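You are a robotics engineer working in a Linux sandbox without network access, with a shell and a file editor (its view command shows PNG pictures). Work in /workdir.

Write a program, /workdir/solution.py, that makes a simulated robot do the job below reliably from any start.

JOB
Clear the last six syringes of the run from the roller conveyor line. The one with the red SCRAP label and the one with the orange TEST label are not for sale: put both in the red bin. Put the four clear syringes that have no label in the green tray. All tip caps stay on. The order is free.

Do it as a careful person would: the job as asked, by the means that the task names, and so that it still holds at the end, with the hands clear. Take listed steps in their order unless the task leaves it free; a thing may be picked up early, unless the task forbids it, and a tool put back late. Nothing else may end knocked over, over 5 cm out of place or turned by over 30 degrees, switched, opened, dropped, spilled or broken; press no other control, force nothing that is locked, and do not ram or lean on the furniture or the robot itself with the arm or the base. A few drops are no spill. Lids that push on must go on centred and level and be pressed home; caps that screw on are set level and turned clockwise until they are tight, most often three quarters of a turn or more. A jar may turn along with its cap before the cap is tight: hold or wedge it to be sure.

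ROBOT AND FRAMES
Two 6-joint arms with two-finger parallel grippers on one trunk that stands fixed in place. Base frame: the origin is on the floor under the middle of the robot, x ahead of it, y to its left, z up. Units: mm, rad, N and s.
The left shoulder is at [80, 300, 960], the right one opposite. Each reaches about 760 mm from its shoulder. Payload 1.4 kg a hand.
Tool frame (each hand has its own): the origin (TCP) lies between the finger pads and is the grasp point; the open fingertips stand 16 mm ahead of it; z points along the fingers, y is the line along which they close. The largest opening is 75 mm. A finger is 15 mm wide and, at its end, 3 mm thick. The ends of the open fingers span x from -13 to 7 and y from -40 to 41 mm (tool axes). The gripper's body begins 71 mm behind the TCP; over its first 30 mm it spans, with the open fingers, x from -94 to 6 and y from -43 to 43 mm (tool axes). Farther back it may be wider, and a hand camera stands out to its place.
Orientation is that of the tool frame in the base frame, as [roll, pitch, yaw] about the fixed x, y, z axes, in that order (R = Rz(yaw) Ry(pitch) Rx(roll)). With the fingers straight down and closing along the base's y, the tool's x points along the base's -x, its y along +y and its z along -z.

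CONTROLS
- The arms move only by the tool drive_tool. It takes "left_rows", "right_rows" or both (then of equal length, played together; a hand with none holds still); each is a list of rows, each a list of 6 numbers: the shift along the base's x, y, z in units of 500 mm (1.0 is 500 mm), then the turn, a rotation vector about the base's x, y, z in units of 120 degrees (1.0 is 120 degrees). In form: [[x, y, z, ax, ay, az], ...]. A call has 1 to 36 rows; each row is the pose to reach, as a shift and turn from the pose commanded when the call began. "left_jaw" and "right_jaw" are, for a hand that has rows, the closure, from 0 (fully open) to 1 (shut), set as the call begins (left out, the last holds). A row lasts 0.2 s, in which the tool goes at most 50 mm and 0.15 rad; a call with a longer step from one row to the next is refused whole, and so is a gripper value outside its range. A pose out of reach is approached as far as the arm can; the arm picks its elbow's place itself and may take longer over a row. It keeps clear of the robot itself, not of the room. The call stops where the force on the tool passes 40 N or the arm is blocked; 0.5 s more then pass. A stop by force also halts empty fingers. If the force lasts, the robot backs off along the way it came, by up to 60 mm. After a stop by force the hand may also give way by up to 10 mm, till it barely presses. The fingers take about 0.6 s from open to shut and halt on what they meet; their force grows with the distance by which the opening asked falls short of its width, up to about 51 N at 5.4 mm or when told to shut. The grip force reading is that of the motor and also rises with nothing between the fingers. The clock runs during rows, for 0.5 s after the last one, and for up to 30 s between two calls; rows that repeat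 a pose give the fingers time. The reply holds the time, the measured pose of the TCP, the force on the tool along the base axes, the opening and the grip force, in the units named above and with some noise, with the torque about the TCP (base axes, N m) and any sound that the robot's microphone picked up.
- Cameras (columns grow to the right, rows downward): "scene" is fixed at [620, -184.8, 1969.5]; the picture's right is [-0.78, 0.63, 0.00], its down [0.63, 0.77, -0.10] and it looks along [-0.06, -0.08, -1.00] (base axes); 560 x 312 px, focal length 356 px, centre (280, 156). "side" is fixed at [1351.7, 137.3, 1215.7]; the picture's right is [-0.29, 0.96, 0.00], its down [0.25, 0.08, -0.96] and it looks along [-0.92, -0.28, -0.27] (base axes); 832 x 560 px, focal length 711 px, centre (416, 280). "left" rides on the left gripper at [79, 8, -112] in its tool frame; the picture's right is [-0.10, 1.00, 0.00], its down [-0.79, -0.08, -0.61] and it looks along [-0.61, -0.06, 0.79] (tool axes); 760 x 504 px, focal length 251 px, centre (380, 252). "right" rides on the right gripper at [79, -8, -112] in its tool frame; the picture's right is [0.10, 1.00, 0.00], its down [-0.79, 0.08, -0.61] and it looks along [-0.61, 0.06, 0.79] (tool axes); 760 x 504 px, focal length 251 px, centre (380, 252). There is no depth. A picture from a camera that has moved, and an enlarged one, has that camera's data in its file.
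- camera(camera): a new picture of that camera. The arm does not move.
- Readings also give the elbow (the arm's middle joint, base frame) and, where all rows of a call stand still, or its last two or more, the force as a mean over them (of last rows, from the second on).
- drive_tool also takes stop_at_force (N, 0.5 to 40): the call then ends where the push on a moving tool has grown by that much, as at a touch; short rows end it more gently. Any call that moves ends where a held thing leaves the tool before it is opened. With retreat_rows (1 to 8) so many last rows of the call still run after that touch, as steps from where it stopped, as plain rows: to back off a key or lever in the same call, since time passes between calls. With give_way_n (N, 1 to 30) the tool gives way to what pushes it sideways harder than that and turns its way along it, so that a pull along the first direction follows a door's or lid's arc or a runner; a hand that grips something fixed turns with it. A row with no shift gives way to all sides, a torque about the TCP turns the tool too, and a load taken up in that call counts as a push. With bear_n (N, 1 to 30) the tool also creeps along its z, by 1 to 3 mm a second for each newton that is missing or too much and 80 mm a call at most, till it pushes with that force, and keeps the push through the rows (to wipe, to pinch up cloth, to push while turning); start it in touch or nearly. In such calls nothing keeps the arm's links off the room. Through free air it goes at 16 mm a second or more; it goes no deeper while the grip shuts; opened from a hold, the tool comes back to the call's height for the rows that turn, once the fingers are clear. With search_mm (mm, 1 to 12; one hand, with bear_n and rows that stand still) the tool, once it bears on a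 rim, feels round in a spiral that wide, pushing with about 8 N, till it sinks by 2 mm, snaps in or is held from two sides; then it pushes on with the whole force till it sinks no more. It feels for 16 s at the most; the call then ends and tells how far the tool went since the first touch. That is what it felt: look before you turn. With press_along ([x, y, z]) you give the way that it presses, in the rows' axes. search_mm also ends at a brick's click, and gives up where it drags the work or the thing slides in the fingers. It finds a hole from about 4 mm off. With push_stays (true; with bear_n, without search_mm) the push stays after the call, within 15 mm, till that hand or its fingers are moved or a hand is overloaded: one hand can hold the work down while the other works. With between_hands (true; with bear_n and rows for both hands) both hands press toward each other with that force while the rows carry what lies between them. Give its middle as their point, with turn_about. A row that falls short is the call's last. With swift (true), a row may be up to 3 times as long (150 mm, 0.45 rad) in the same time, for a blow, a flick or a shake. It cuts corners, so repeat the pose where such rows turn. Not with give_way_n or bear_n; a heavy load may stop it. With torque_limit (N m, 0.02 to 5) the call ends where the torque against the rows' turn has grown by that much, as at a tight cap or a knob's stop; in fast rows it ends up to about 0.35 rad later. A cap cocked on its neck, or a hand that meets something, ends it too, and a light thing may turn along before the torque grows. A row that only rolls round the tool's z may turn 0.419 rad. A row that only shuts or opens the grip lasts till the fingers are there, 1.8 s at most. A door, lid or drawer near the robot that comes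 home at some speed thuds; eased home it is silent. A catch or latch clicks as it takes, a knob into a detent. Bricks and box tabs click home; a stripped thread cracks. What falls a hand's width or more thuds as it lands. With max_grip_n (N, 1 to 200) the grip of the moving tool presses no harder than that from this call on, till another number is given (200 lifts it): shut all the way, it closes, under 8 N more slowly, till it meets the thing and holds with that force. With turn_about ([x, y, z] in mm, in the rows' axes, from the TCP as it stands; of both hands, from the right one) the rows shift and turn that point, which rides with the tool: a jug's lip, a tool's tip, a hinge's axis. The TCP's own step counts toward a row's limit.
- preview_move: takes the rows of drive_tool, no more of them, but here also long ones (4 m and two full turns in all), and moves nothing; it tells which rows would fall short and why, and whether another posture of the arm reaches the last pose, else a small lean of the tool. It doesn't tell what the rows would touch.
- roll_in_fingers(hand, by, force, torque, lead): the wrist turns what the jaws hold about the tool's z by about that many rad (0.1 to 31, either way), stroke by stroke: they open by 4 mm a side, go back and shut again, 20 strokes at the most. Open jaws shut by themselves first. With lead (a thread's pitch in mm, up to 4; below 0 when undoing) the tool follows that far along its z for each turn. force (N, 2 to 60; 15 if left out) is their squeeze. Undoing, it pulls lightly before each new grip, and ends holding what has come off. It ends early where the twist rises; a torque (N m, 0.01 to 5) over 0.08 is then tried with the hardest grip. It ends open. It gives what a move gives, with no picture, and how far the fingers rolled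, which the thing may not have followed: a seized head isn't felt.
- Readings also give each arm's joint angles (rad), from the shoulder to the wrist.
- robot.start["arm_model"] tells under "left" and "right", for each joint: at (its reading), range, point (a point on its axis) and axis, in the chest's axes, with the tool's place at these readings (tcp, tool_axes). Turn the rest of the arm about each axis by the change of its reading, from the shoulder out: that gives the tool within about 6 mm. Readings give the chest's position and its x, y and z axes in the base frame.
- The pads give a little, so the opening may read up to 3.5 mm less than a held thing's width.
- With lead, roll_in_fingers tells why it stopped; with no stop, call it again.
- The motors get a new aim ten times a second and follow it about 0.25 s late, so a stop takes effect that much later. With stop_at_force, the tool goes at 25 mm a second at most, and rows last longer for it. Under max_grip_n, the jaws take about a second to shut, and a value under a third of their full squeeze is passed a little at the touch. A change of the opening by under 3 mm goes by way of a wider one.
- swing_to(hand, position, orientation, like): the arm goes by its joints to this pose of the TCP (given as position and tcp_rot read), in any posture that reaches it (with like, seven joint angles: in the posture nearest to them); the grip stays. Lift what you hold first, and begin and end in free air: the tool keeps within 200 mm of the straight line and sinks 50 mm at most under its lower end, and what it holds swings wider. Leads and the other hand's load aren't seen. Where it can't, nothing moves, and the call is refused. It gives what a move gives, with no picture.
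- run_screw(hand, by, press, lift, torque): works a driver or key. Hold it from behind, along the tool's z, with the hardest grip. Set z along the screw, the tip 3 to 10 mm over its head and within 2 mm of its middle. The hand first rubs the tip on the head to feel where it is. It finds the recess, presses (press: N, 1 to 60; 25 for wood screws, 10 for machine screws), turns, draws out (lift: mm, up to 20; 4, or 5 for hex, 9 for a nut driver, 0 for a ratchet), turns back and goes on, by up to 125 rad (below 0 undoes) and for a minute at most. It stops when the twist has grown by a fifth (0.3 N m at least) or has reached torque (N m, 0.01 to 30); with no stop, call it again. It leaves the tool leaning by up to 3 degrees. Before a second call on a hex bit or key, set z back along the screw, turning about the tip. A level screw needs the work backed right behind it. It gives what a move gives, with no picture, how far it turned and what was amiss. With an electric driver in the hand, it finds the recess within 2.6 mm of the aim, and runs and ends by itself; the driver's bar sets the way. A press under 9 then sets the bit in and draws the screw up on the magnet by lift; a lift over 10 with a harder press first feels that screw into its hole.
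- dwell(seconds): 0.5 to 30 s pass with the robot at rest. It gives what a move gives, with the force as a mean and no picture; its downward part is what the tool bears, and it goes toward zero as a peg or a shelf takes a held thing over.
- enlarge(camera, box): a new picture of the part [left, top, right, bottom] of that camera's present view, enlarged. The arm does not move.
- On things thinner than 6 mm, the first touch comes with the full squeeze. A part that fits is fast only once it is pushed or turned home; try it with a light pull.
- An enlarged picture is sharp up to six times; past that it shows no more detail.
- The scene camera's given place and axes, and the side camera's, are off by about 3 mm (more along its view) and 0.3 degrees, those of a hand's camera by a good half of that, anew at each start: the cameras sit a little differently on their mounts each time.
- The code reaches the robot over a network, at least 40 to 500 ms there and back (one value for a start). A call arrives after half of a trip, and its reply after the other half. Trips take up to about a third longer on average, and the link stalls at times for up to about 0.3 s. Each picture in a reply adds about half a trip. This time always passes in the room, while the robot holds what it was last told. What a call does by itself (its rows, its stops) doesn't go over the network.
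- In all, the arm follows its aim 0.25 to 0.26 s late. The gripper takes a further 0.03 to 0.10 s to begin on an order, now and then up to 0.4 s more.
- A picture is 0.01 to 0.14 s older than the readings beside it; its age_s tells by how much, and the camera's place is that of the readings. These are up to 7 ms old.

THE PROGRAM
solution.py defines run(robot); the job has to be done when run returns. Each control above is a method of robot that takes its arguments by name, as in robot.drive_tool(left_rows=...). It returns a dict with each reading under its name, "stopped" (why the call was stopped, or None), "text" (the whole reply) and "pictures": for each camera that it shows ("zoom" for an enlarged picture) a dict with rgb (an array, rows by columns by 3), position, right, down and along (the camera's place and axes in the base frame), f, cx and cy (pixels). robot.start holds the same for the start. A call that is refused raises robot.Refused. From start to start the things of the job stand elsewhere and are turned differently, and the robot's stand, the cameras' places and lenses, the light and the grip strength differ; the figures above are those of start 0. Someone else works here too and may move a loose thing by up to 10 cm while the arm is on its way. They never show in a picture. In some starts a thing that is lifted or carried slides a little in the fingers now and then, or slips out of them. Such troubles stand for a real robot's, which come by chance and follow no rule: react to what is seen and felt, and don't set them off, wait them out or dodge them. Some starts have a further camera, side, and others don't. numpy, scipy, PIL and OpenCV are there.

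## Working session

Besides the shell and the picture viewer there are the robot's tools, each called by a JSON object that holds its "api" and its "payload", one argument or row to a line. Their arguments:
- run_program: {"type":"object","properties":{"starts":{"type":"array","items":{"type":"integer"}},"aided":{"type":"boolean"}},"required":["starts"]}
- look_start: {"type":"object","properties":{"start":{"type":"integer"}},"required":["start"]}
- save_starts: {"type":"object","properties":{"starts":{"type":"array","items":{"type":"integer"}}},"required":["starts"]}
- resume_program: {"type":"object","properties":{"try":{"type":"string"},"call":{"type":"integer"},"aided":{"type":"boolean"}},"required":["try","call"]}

Start 0 reads:
time: 0.0
left_position: [397.2, 301.3, 885.7]
left_tcp_rot: [3.135, 0.0, 3.136]
left_ft_force: [-0.7, 0.1, -0.3]
left_moment: [0.02, -0.02, 0.0]
left_width: 75.1
left_finger_force: 0.0
left_joint angles: [0.0, 0.466, 0.0, 1.625, 1.049, 1.578, -0.005]
left_elbow: [197.7, 299.2, 1194.2]
right_position: [397.8, -302.3, 884.3]
right_tcp_rot: [-3.135, 0.003, 3.141]
right_ft_force: [-0.1, -0.9, -0.7]
right_moment: [-0.04, -0.04, -0.01]
right_width: 75.0
right_finger_force: 0.1
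right_joint angles: [-0.003, 0.468, 0.0, 1.628, 1.044, 1.578, -0.005]
right_elbow: [199.5, -299.8, 1195.8]
chest position: [-0.1, 0.0, 960.2]
chest axes: [[1.0, 0.0, 0.0], [0.0, 1.0, 0.0], [0.0, 0.0, 1.0]]
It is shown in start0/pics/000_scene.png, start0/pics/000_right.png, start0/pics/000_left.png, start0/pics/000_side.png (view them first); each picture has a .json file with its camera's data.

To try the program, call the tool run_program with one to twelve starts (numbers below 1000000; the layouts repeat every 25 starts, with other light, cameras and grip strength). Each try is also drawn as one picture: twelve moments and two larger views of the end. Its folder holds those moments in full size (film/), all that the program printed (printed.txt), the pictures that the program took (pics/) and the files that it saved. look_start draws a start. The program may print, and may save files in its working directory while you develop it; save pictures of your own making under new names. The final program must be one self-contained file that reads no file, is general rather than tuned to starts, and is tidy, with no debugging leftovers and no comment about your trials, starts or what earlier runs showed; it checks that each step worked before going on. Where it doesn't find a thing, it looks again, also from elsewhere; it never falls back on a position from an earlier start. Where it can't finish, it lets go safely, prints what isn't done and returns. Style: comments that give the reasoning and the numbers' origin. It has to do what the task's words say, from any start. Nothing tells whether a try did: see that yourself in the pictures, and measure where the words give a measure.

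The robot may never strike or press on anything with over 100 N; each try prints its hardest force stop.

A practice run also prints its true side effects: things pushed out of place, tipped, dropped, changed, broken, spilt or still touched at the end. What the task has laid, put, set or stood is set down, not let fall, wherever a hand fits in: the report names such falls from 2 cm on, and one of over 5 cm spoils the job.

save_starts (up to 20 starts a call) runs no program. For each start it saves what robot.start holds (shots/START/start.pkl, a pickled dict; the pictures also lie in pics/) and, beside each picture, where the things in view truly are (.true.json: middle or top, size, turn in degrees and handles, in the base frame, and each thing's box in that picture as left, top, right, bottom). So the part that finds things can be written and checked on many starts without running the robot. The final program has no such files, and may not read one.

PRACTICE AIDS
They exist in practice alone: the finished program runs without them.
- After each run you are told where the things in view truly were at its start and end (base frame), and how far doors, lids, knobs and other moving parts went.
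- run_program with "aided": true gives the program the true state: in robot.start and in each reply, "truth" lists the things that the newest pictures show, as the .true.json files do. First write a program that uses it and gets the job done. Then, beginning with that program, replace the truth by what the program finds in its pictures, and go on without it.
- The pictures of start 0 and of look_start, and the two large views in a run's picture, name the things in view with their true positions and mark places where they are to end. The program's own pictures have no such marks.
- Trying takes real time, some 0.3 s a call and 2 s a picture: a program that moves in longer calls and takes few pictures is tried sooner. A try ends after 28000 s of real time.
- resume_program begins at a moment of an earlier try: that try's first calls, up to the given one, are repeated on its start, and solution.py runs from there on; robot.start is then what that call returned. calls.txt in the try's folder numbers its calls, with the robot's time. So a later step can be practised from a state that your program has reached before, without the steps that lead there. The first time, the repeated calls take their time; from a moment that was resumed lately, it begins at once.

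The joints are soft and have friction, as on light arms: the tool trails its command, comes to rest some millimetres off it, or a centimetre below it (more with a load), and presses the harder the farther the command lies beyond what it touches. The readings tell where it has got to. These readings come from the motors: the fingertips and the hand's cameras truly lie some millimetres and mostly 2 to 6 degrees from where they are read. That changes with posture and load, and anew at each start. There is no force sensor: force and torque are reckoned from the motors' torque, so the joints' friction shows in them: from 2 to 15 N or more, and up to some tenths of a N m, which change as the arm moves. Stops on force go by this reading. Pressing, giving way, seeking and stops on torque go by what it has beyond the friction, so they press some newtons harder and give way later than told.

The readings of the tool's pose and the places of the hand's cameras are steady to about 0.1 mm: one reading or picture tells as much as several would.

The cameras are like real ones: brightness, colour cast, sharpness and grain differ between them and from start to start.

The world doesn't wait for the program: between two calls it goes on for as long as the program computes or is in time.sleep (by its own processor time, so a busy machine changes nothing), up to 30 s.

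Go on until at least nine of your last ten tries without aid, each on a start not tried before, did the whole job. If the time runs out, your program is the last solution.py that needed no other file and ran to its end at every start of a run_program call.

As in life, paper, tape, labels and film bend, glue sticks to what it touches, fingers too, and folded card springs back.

```bash
cd /workdir; ls -laR . | head -60; nproc; free -g; python3 --version
```

```text
.:
total 16
drwxr-xr-x  4 agent agent 4096 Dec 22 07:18 .
drwxr-xr-x 22 root  root  4096 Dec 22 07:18 ..
drwxr-xr-x  2 agent agent 4096 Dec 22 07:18 pics
drwxr-xr-x  3 agent agent 4096 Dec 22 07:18 start0

./pics:
total 8
drwxr-xr-x 2 agent agent 4096 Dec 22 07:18 .
drwxr-xr-x 4 agent agent 4096 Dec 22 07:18 ..

./start0:
total 12
drwxr-xr-x 3 agent agent 4096 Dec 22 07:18 .
drwxr-xr-x 4 agent agent 4096 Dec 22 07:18 ..
drwxr-xr-x 2 agent agent 4096 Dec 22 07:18 pics

./start0/pics:
total 1892
drwxr-xr-x 2 agent agent   4096 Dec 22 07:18 .
drwxr-xr-x 3 agent agent   4096 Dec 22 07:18 ..
-rw-r--r-- 1 agent agent    195 Jan  1  1970 000_left.json
-rw-r--r-- 1 agent agent 430263 Jan  1  1970 000_left.png
-rw-r--r-- 1 agent agent    195 Jan  1  1970 000_right.json
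-rw-r--r-- 1 agent agent 541249 Jan  1  1970 000_right.png
-rw-r--r-- 1 agent agent    196 Jan  1  1970 000_scene.json
-rw-r--r-- 1 agent agent 278138 Jan  1  1970 000_scene.png
-rw-r--r-- 1 agent agent    196 Jan  1  1970 000_side.json
-rw-r--r-- 1 agent agent 655347 Jan  1  1970 000_side.png
2
               total        used        free      shared  buff/cache   available
Mem:               3           0           3           0           0           3
Swap:              0           0           0
Python 3.13.15
```

View /workdir/start0/pics/000_scene.png

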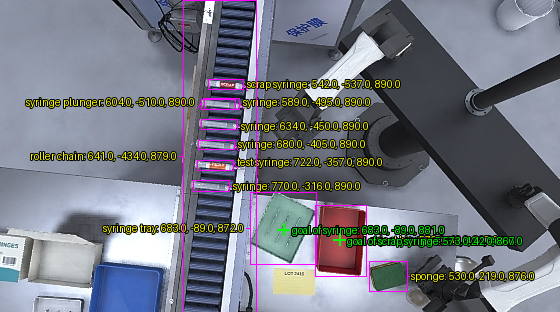

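View /workdir/start0/pics/000_side.png

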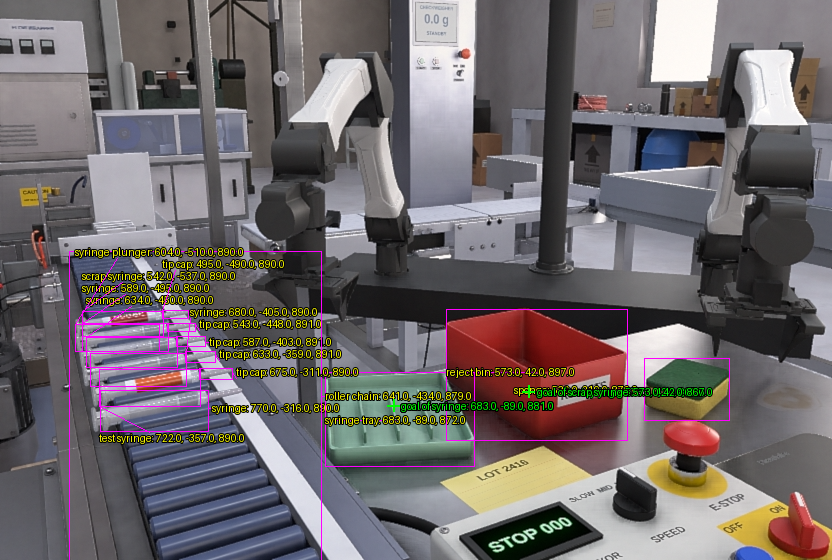

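View /workdir/start0/pics/000_left.png

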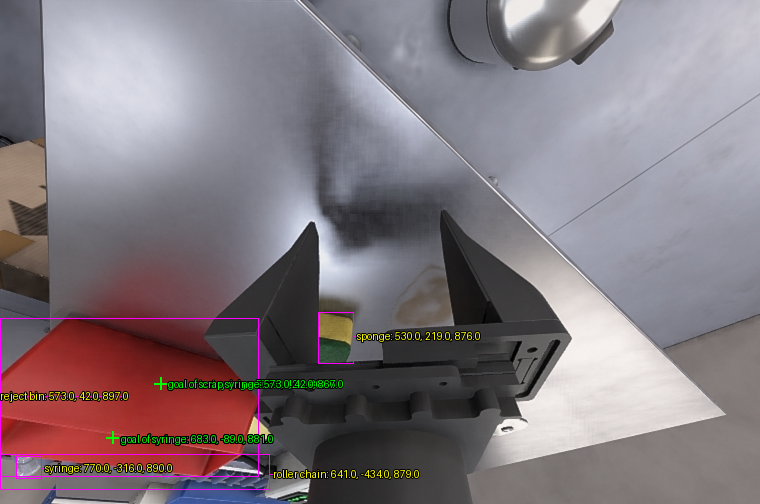

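View /workdir/start0/pics/000_right.png

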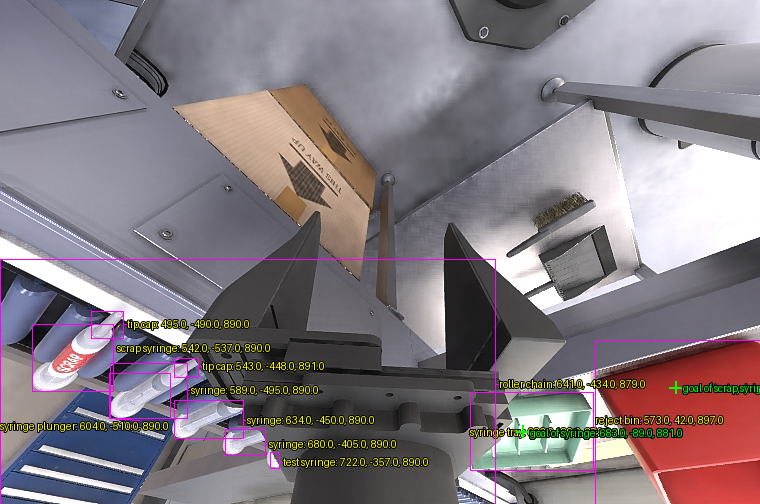

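{"api": "save_starts", "payload": {
  "starts": [0,1,2,3,4,5,6,7,8,9,10,11]
}}

```text
shots/0: start.pkl, pics/000_scene.true.json, pics/000_right.true.json, pics/000_left.true.json, pics/000_side.true.json
shots/1: start.pkl, pics/000_scene.true.json, pics/000_right.true.json, pics/000_left.true.json, pics/000_side.true.json
shots/2: start.pkl, pics/000_scene.true.json, pics/000_right.true.json, pics/000_left.true.json, pics/000_side.true.json
shots/3: start.pkl, pics/000_scene.true.json, pics/000_right.true.json, pics/000_left.true.json, pics/000_side.true.json
shots/4: start.pkl, pics/000_scene.true.json, pics/000_right.true.json, pics/000_left.true.json, pics/000_side.true.json
shots/5: start.pkl, pics/000_scene.true.json, pics/000_right.true.json, pics/000_left.true.json, pics/000_side.true.json
shots/6: start.pkl, pics/000_scene.true.json, pics/000_right.true.json, pics/000_left.true.json, pics/000_side.true.json
shots/7: start.pkl, pics/000_scene.true.json, pics/000_right.true.json, pics/000_left.true.json, pics/000_side.true.json
shots/8: start.pkl, pics/000_scene.true.json, pics/000_right.true.json, pics/000_left.true.json, pics/000_side.true.json
shots/9: start.pkl, pics/000_scene.true.json, pics/000_right.true.json, pics/000_left.true.json, pics/000_side.true.json
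shots/10: start.pkl, pics/000_scene.true.json, pics/000_right.true.json, pics/000_left.true.json, pics/000_side.true.json
shots/11: start.pkl, pics/000_scene.true.json, pics/000_right.true.json, pics/000_left.true.json, pics/000_side.true.json
```

```bash
cd /workdir; cat start0/pics/*.json; pip list 2>/dev/null
```

```text
{"position": [317.9, 308.8, 998.6], "right": [0.1023, 0.9947, 0.0075], "down": [0.7862, -0.0855, 0.612], "along": [0.6094, -0.0567, -0.7908], "f": 251.2, "cx": 380.0, "cy": 252.0, "age_s": 0.039}{"position": [318.4, -309.7, 996.6], "right": [-0.0988, 0.995, -0.0076], "down": [0.7852, 0.0827, 0.6138], "along": [0.6114, 0.0547, -0.7894], "f": 251.2, "cx": 380.0, "cy": 252.0, "age_s": 0.02}{"position": [620.0, -184.8, 1969.5], "right": [-0.7764, 0.6303, 0.0], "down": [0.6272, 0.7726, -0.098], "along": [-0.0618, -0.0761, -0.9952], "f": 356.4, "cx": 280.0, "cy": 156.0, "age_s": 0.054}{"position": [1351.7, 137.3, 1215.7], "right": [-0.2874, 0.9578, 0.0], "down": [0.2549, 0.0765, -0.9639], "along": [-0.9233, -0.277, -0.2661], "f": 711.2, "cx": 416.0, "cy": 280.0, "age_s": 0.053}
```

```bash
cd /workdir; ls -R shots/0; python3 -c "
import pickle,json
d=pickle.load(open('shots/0/start.pkl','rb'))
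for k,v in d.items():
    if k=='pictures':
        for c,p in v.items(): print(c,{a:(b.shape if hasattr(b,'shape') and b.size>9 else b) for a,b in p.items()})
    else: print(k,':',v)
for t in json.load(open('shots/0/pics/000_scene.true.json')): print(t)
print()
for t in json.load(open('shots/0/pics/000_side.true.json')): print(t)
"
```

```text
shots/0:
pics
start.pkl

shots/0/pics:
000_left.json
000_left.png
000_left.true.json
000_right.json
000_right.png
000_right.true.json
000_scene.json
000_scene.png
000_scene.true.json
000_side.json
000_side.png
000_side.true.json
stopped : None
text : time: 0.0
left_position: [397.2, 301.3, 885.7]
left_tcp_rot: [3.135, 0.0, 3.136]
left_ft_force: [-0.7, 0.1, -0.3]
left_moment: [0.02, -0.02, 0.0]
left_width: 75.1
left_finger_force: 0.0
left_joint angles: [0.0, 0.466, 0.0, 1.625, 1.049, 1.578, -0.005]
left_elbow: [197.7, 299.2, 1194.2]
right_position: [397.8, -302.3, 884.3]
right_tcp_rot: [-3.135, 0.003, 3.141]
right_ft_force: [-0.1, -0.9, -0.7]
right_moment: [-0.04, -0.04, -0.01]
right_width: 75.0
right_finger_force: 0.1
right_joint angles: [-0.003, 0.468, 0.0, 1.628, 1.044, 1.578, -0.005]
right_elbow: [199.5, -299.8, 1195.8]
chest position: [-0.1, 0.0, 960.2]
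chest axes: [[1.0, 0.0, 0.0], [0.0, 1.0, 0.0], [0.0, 0.0, 1.0]]
time : 0.0
left_position : [397.2, 301.3, 885.7]
left_tcp_rot : [3.135, 0.0, 3.136]
left_ft_force : [-0.7, 0.1, -0.3]
left_moment : [0.02, -0.02, 0.0]
left_width : 75.1
left_finger_force : 0.0
left_joint angles : [0.0, 0.466, 0.0, 1.625, 1.049, 1.578, -0.005]
left_elbow : [197.7, 299.2, 1194.2]
right_position : [397.8, -302.3, 884.3]
right_tcp_rot : [-3.135, 0.003, 3.141]
right_ft_force : [-0.1, -0.9, -0.7]
right_moment : [-0.04, -0.04, -0.01]
right_width : 75.0
right_finger_force : 0.1
right_joint angles : [-0.003, 0.468, 0.0, 1.628, 1.044, 1.578, -0.005]
right_elbow : [199.5, -299.8, 1195.8]
chest position : [-0.1, 0.0, 960.2]
chest axes : [[1.0, 0.0, 0.0], [0.0, 1.0, 0.0], [0.0, 0.0, 1.0]]
scene {'position': array([ 620. , -184.8, 1969.5]), 'right': array([-0.7764,  0.6303,  0.    ]), 'down': array([ 0.6272,  0.7726, -0.098 ]), 'along': array([-0.0618, -0.0761, -0.9952]), 'f': 356.4, 'cx': 280.0, 'cy': 156.0, 'age_s': 0.054, 'rgb': (312, 560, 3)}
right {'position': array([ 318.4, -309.7,  996.6]), 'right': array([-0.0988,  0.995 , -0.0076]), 'down': array([0.7852, 0.0827, 0.6138]), 'along': array([ 0.6114,  0.0547, -0.7894]), 'f': 251.2, 'cx': 380.0, 'cy': 252.0, 'age_s': 0.02, 'rgb': (504, 760, 3)}
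left {'position': array([317.9, 308.8, 998.6]), 'right': array([0.1023, 0.9947, 0.0075]), 'down': array([ 0.7862, -0.0855,  0.612 ]), 'along': array([ 0.6094, -0.0567, -0.7908]), 'f': 251.2, 'cx': 380.0, 'cy': 252.0, 'age_s': 0.039, 'rgb': (504, 760, 3)}
side {'position': array([1351.7,  137.3, 1215.7]), 'right': array([-0.2874,  0.9578,  0.    ]), 'down': array([ 0.2549,  0.0765, -0.9639]), 'along': array([-0.9233, -0.277 , -0.2661]), 'f': 711.2, 'cx': 416.0, 'cy': 280.0, 'age_s': 0.053, 'rgb': (560, 832, 3)}
arm_model : {'left': {'at': [0.00017, 0.466, 0.0, 1.62577, 1.04947, 1.57865, -0.00541], 'range': [[-2.58309, 3.01942], [-1.53589, 2.05949], [0.0, 0.0], [0.03491, 3.05433], [-1.53589, 1.53589], [0.03491, 3.10669], [-2.05949, 2.05949]], 'point': [[60.0, 300.0, -40.9], [80.0, 300.0, 0.0], [80.0, 300.0, 0.0], [198.6, 300.0, 235.9], [441.0, 299.9, 166.0], [480.5, 299.9, 92.0], [441.0, 300.2, 56.7]], 'axis': [[0.0, 0.0, -1.0], [0.0002, 1.0, 0.0], [0.0, 0.0, 0.0], [0.0002, 1.0, 0.0], [0.0002, 1.0, 0.0], [1.0, -0.0002, 0.0004], [-0.0004, -0.0078, 1.0]], 'slides': [False, False, False, False, False, False, False], 'tcp': [397.1, 301.5, -74.3], 'tool_axes': [[-1.0, 0.0056, -0.0004], [0.0056, 1.0, 0.0078], [0.0004, 0.0078, -1.0]]}, 'right': {'at': [-0.00367, 0.46722, 0.0, 1.62804, 1.04353, 1.57743, -0.00436], 'range': [[-2.58309, 3.01942], [-1.53589, 2.05949], [0.0, 0.0], [0.03491, 3.05433], [-1.53589, 1.53589], [0.03491, 3.10669], [-2.05949, 2.05949]], 'point': [[60.0, -300.0, -40.9], [80.0, -300.0, 0.0], [80.0, -300.0, 0.0], [198.9, -300.5, 235.7], [441.0, -301.3, 164.9], [480.7, -301.5, 91.1], [441.3, -301.6, 55.6]], 'axis': [[0.0, 0.0, 1.0], [0.0036, 1.0, 0.0], [0.0, 0.0, 0.0], [0.0036, 1.0, 0.0], [0.0036, 1.0, 0.0], [-1.0, 0.0036, -0.0028], [0.0028, -0.0067, -1.0]], 'slides':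 [False, False, False, False, False, False, False], 'tcp': [397.7, -302.5, -75.5], 'tool_axes': [[-1.0, -0.0008, -0.0028], [-0.0008, 1.0, -0.0067], [0.0028, -0.0067, -1.0]]}}
time_s
things

time_s
things
```

{"api": "save_starts", "payload": {
  "starts": [12,13,14,15,16,17,18,19,20,21,22,23,24]
}}

```text
shots/12: start.pkl, pics/000_scene.true.json, pics/000_right.true.json, pics/000_left.true.json, pics/000_side.true.json
shots/13: start.pkl, pics/000_scene.true.json, pics/000_right.true.json, pics/000_left.true.json, pics/000_side.true.json
shots/14: start.pkl, pics/000_scene.true.json, pics/000_right.true.json, pics/000_left.true.json, pics/000_side.true.json
shots/15: start.pkl, pics/000_scene.true.json, pics/000_right.true.json, pics/000_left.true.json, pics/000_side.true.json
shots/16: start.pkl, pics/000_scene.true.json, pics/000_right.true.json, pics/000_left.true.json, pics/000_side.true.json
shots/17: start.pkl, pics/000_scene.true.json, pics/000_right.true.json, pics/000_left.true.json, pics/000_side.true.json
shots/18: start.pkl, pics/000_scene.true.json, pics/000_right.true.json, pics/000_left.true.json, pics/000_side.true.json
shots/19: start.pkl, pics/000_scene.true.json, pics/000_right.true.json, pics/000_left.true.json, pics/000_side.true.json
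shots/20: start.pkl, pics/000_scene.true.json, pics/000_right.true.json, pics/000_left.true.json, pics/000_side.true.json
shots/21: start.pkl, pics/000_scene.true.json, pics/000_right.true.json, pics/000_left.true.json, pics/000_side.true.json
shots/22: start.pkl, pics/000_scene.true.json, pics/000_right.true.json, pics/000_left.true.json, pics/000_side.true.json
shots/23: start.pkl, pics/000_scene.true.json, pics/000_right.true.json, pics/000_left.true.json, pics/000_side.true.json
shots/24: start.pkl, pics/000_scene.true.json, pics/000_right.true.json, pics/000_left.true.json, pics/000_side.true.json
```

```bash
cd /workdir; python3 -c "
import json
for c in ['scene','side']:
    d=json.load(open(f'shots/0/pics/000_{c}.true.json'))
    for t in d['things']: print(t)
    print()
"
```

```text
{'name': 'syringe', 'centre': [770.0, -316.0, 890.0], 'size': [27.0, 27.0, 118.0], 'yaw': 45.0, 'tilt': 90, 'foot_top_z': [872.0, 909.0], 'box': [193, 180, 229, 191]}
{'name': 'syringe tray', 'centre': [683.0, -89.0, 872.0], 'size': [142.0, 176.0, 20.0], 'yaw': 115.0, 'tilt': 1, 'foot_top_z': [860.0, 883.0], 'box': [250, 192, 316, 264]}
{'name': 'syringe', 'centre': [680.0, -405.0, 890.0], 'size': [27.0, 27.0, 118.0], 'yaw': 45.0, 'tilt': 90, 'foot_top_z': [872.0, 909.0], 'box': [198, 140, 234, 149]}
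{'name': 'syringe', 'centre': [634.0, -450.0, 890.0], 'size': [27.0, 27.0, 118.0], 'yaw': 45.0, 'tilt': 90, 'foot_top_z': [872.0, 909.0], 'box': [201, 119, 237, 129]}
{'name': 'syringe', 'centre': [589.0, -495.0, 890.0], 'size': [27.0, 27.0, 118.0], 'yaw': 45.0, 'tilt': 90, 'foot_top_z': [872.0, 909.0], 'box': [204, 98, 239, 109]}
{'name': 'test syringe', 'centre': [722.0, -357.0, 890.0], 'size': [27.0, 27.0, 118.0], 'yaw': -135.0, 'tilt': 90, 'foot_top_z': [872.0, 909.0], 'box': [197, 160, 233, 170]}
{'name': 'reject bin', 'centre': [573.0, 42.0, 897.0], 'size': [125.0, 185.0, 75.0], 'yaw': 135.0, 'tilt': 0, 'foot_top_z': [860.0, 935.0], 'box': [315, 205, 366, 276]}
{'name': 'scrap syringe', 'centre': [542.0, -537.0, 890.0], 'size': [27.0, 27.0, 118.0], 'yaw': -135.0, 'tilt': 90, 'foot_top_z': [875.0, 906.0], 'box': [208, 79, 243, 89]}
{'name': 'sponge', 'centre': [530.0, 219.0, 876.0], 'corners': [[477.0, 211.0, 863.0], [558.0, 173.0, 863.0], [584.0, 227.0, 877.0], [502.0, 265.0, 889.0]], 'top_z': 892.0, 'box': [369, 261, 407, 291]}
{'name': 'tip cap', 'centre': [543.0, -448.0, 891.0], 'size': [9.0, 8.0, 37.0], 'yaw': 45.0, 'tilt': 90, 'foot_top_z': [885.0, 897.0]}
{'name': 'tip cap', 'centre': [495.0, -490.0, 890.0], 'size': [9.0, 8.0, 37.0], 'yaw': -135.0, 'tilt': 90, 'foot_top_z': [886.0, 895.0]}
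{'name': 'tip cap', 'centre': [587.0, -403.0, 891.0], 'size': [9.0, 8.0, 37.0], 'yaw': 45.0, 'tilt': 90, 'foot_top_z': [884.0, 897.0]}
{'name': 'tip cap', 'centre': [633.0, -359.0, 891.0], 'size': [9.0, 8.0, 37.0], 'yaw': 45.0, 'tilt': 90, 'foot_top_z': [885.0, 897.0]}
{'name': 'roller chain', 'centre': [641.0, -434.0, 879.0], 'moves': 'slides', 'axis': [-0.71, -0.71, 0.0], 'now': -0.0, 'shut_open': [-4.0, 36.0], 'box': [183, 0, 256, 312]}
{'name': 'tip cap', 'centre': [675.0, -311.0, 890.0], 'size': [9.0, 8.0, 37.0], 'yaw': -135.0, 'tilt': 90, 'foot_top_z': [884.0, 896.0]}
{'name': 'syringe plunger', 'centre': [604.0, -510.0, 890.0], 'handles': [[636.0, -541.0, 890.0]], 'moves': 'slides', 'axis': [0.71, -0.71, 0.0], 'now': 0.0, 'shut_open': [0.0, 66.0], 'box': [201, 99, 235, 109]}

{'name': 'syringe', 'centre': [770.0, -316.0, 890.0], 'size': [27.0, 27.0, 118.0], 'yaw': 45.0, 'tilt': 90, 'foot_top_z': [872.0, 909.0], 'box': [100, 390, 208, 431]}
{'name': 'syringe tray', 'centre': [683.0, -89.0, 872.0], 'size': [142.0, 176.0, 20.0], 'yaw': 115.0, 'tilt': 1, 'foot_top_z': [860.0, 883.0], 'box': [325, 372, 474, 466]}
{'name': 'syringe', 'centre': [680.0, -405.0, 890.0], 'size': [27.0, 27.0, 118.0], 'yaw': 45.0, 'tilt': 90, 'foot_top_z': [872.0, 909.0], 'box': [90, 353, 186, 386]}
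{'name': 'syringe', 'centre': [634.0, -450.0, 890.0], 'size': [27.0, 27.0, 118.0], 'yaw': 45.0, 'tilt': 90, 'foot_top_z': [872.0, 909.0], 'box': [86, 337, 177, 367]}
{'name': 'syringe', 'centre': [589.0, -495.0, 890.0], 'size': [27.0, 27.0, 118.0], 'yaw': 45.0, 'tilt': 90, 'foot_top_z': [872.0, 909.0], 'box': [82, 323, 168, 351]}
{'name': 'test syringe', 'centre': [722.0, -357.0, 890.0], 'size': [27.0, 27.0, 118.0], 'yaw': -135.0, 'tilt': 90, 'foot_top_z': [872.0, 909.0], 'box': [99, 369, 200, 406]}
{'name': 'reject bin', 'centre': [573.0, 42.0, 897.0], 'size': [125.0, 185.0, 75.0], 'yaw': 135.0, 'tilt': 0, 'foot_top_z': [860.0, 935.0], 'box': [446, 309, 627, 440]}
{'name': 'scrap syringe', 'centre': [542.0, -537.0, 890.0], 'size': [27.0, 27.0, 118.0], 'yaw': -135.0, 'tilt': 90, 'foot_top_z': [875.0, 906.0], 'box': [82, 311, 163, 336]}
{'name': 'sponge', 'centre': [530.0, 219.0, 876.0], 'corners': [[477.0, 211.0, 863.0], [558.0, 173.0, 863.0], [584.0, 227.0, 877.0], [502.0, 265.0, 889.0]], 'top_z': 892.0, 'box': [644, 358, 729, 420]}
{'name': 'tip cap', 'centre': [543.0, -448.0, 891.0], 'size': [9.0, 8.0, 37.0], 'yaw': 45.0, 'tilt': 90, 'foot_top_z': [885.0, 897.0], 'box': [167, 323, 195, 331]}
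{'name': 'tip cap', 'centre': [495.0, -490.0, 890.0], 'size': [9.0, 8.0, 37.0], 'yaw': -135.0, 'tilt': 90, 'foot_top_z': [886.0, 895.0], 'box': [162, 310, 188, 318]}
{'name': 'tip cap', 'centre': [587.0, -403.0, 891.0], 'size': [9.0, 8.0, 37.0], 'yaw': 45.0, 'tilt': 90, 'foot_top_z': [884.0, 897.0], 'box': [176, 336, 205, 346]}
{'name': 'tip cap', 'centre': [633.0, -359.0, 891.0], 'size': [9.0, 8.0, 37.0], 'yaw': 45.0, 'tilt': 90, 'foot_top_z': [885.0, 897.0], 'box': [185, 351, 215, 362]}
{'name': 'roller chain', 'centre': [641.0, -434.0, 879.0], 'moves': 'slides', 'axis': [-0.71, -0.71, 0.0], 'now': -0.0, 'shut_open': [-4.0, 36.0], 'box': [69, 251, 321, 560]}
{'name': 'tip cap', 'centre': [675.0, -311.0, 890.0], 'size': [9.0, 8.0, 37.0], 'yaw': -135.0, 'tilt': 90, 'foot_top_z': [884.0, 896.0], 'box': [199, 368, 232, 379]}
{'name': 'syringe plunger', 'centre': [604.0, -510.0, 890.0], 'handles': [[636.0, -541.0, 890.0]], 'moves': 'slides', 'axis': [0.71, -0.71, 0.0], 'now': 0.0, 'shut_open': [0.0, 66.0], 'box': [75, 324, 159, 351]}
```

```bash
cd /workdir; mkdir -p view; python3 -c "
from PIL import Image, ImageDraw
for k in range(3):
    M=Image.new('RGB',(560*3,312*3))
    for i in range(9):
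        s=k*9+i
        if s>24: break
        im=Image.open(f'shots/{s}/pics/000_scene.png').convert('RGB')
        ImageDraw.Draw(im).text((5,5),str(s)+' '+str(im.size),fill=(255,255,0))
        M.paste(im,(560*(i%3),312*(i//3)))
    M.save(f'view/scene{k}.png')
"; ls shots/*/pics/000_side.png | wc -l
```

```text
25
```

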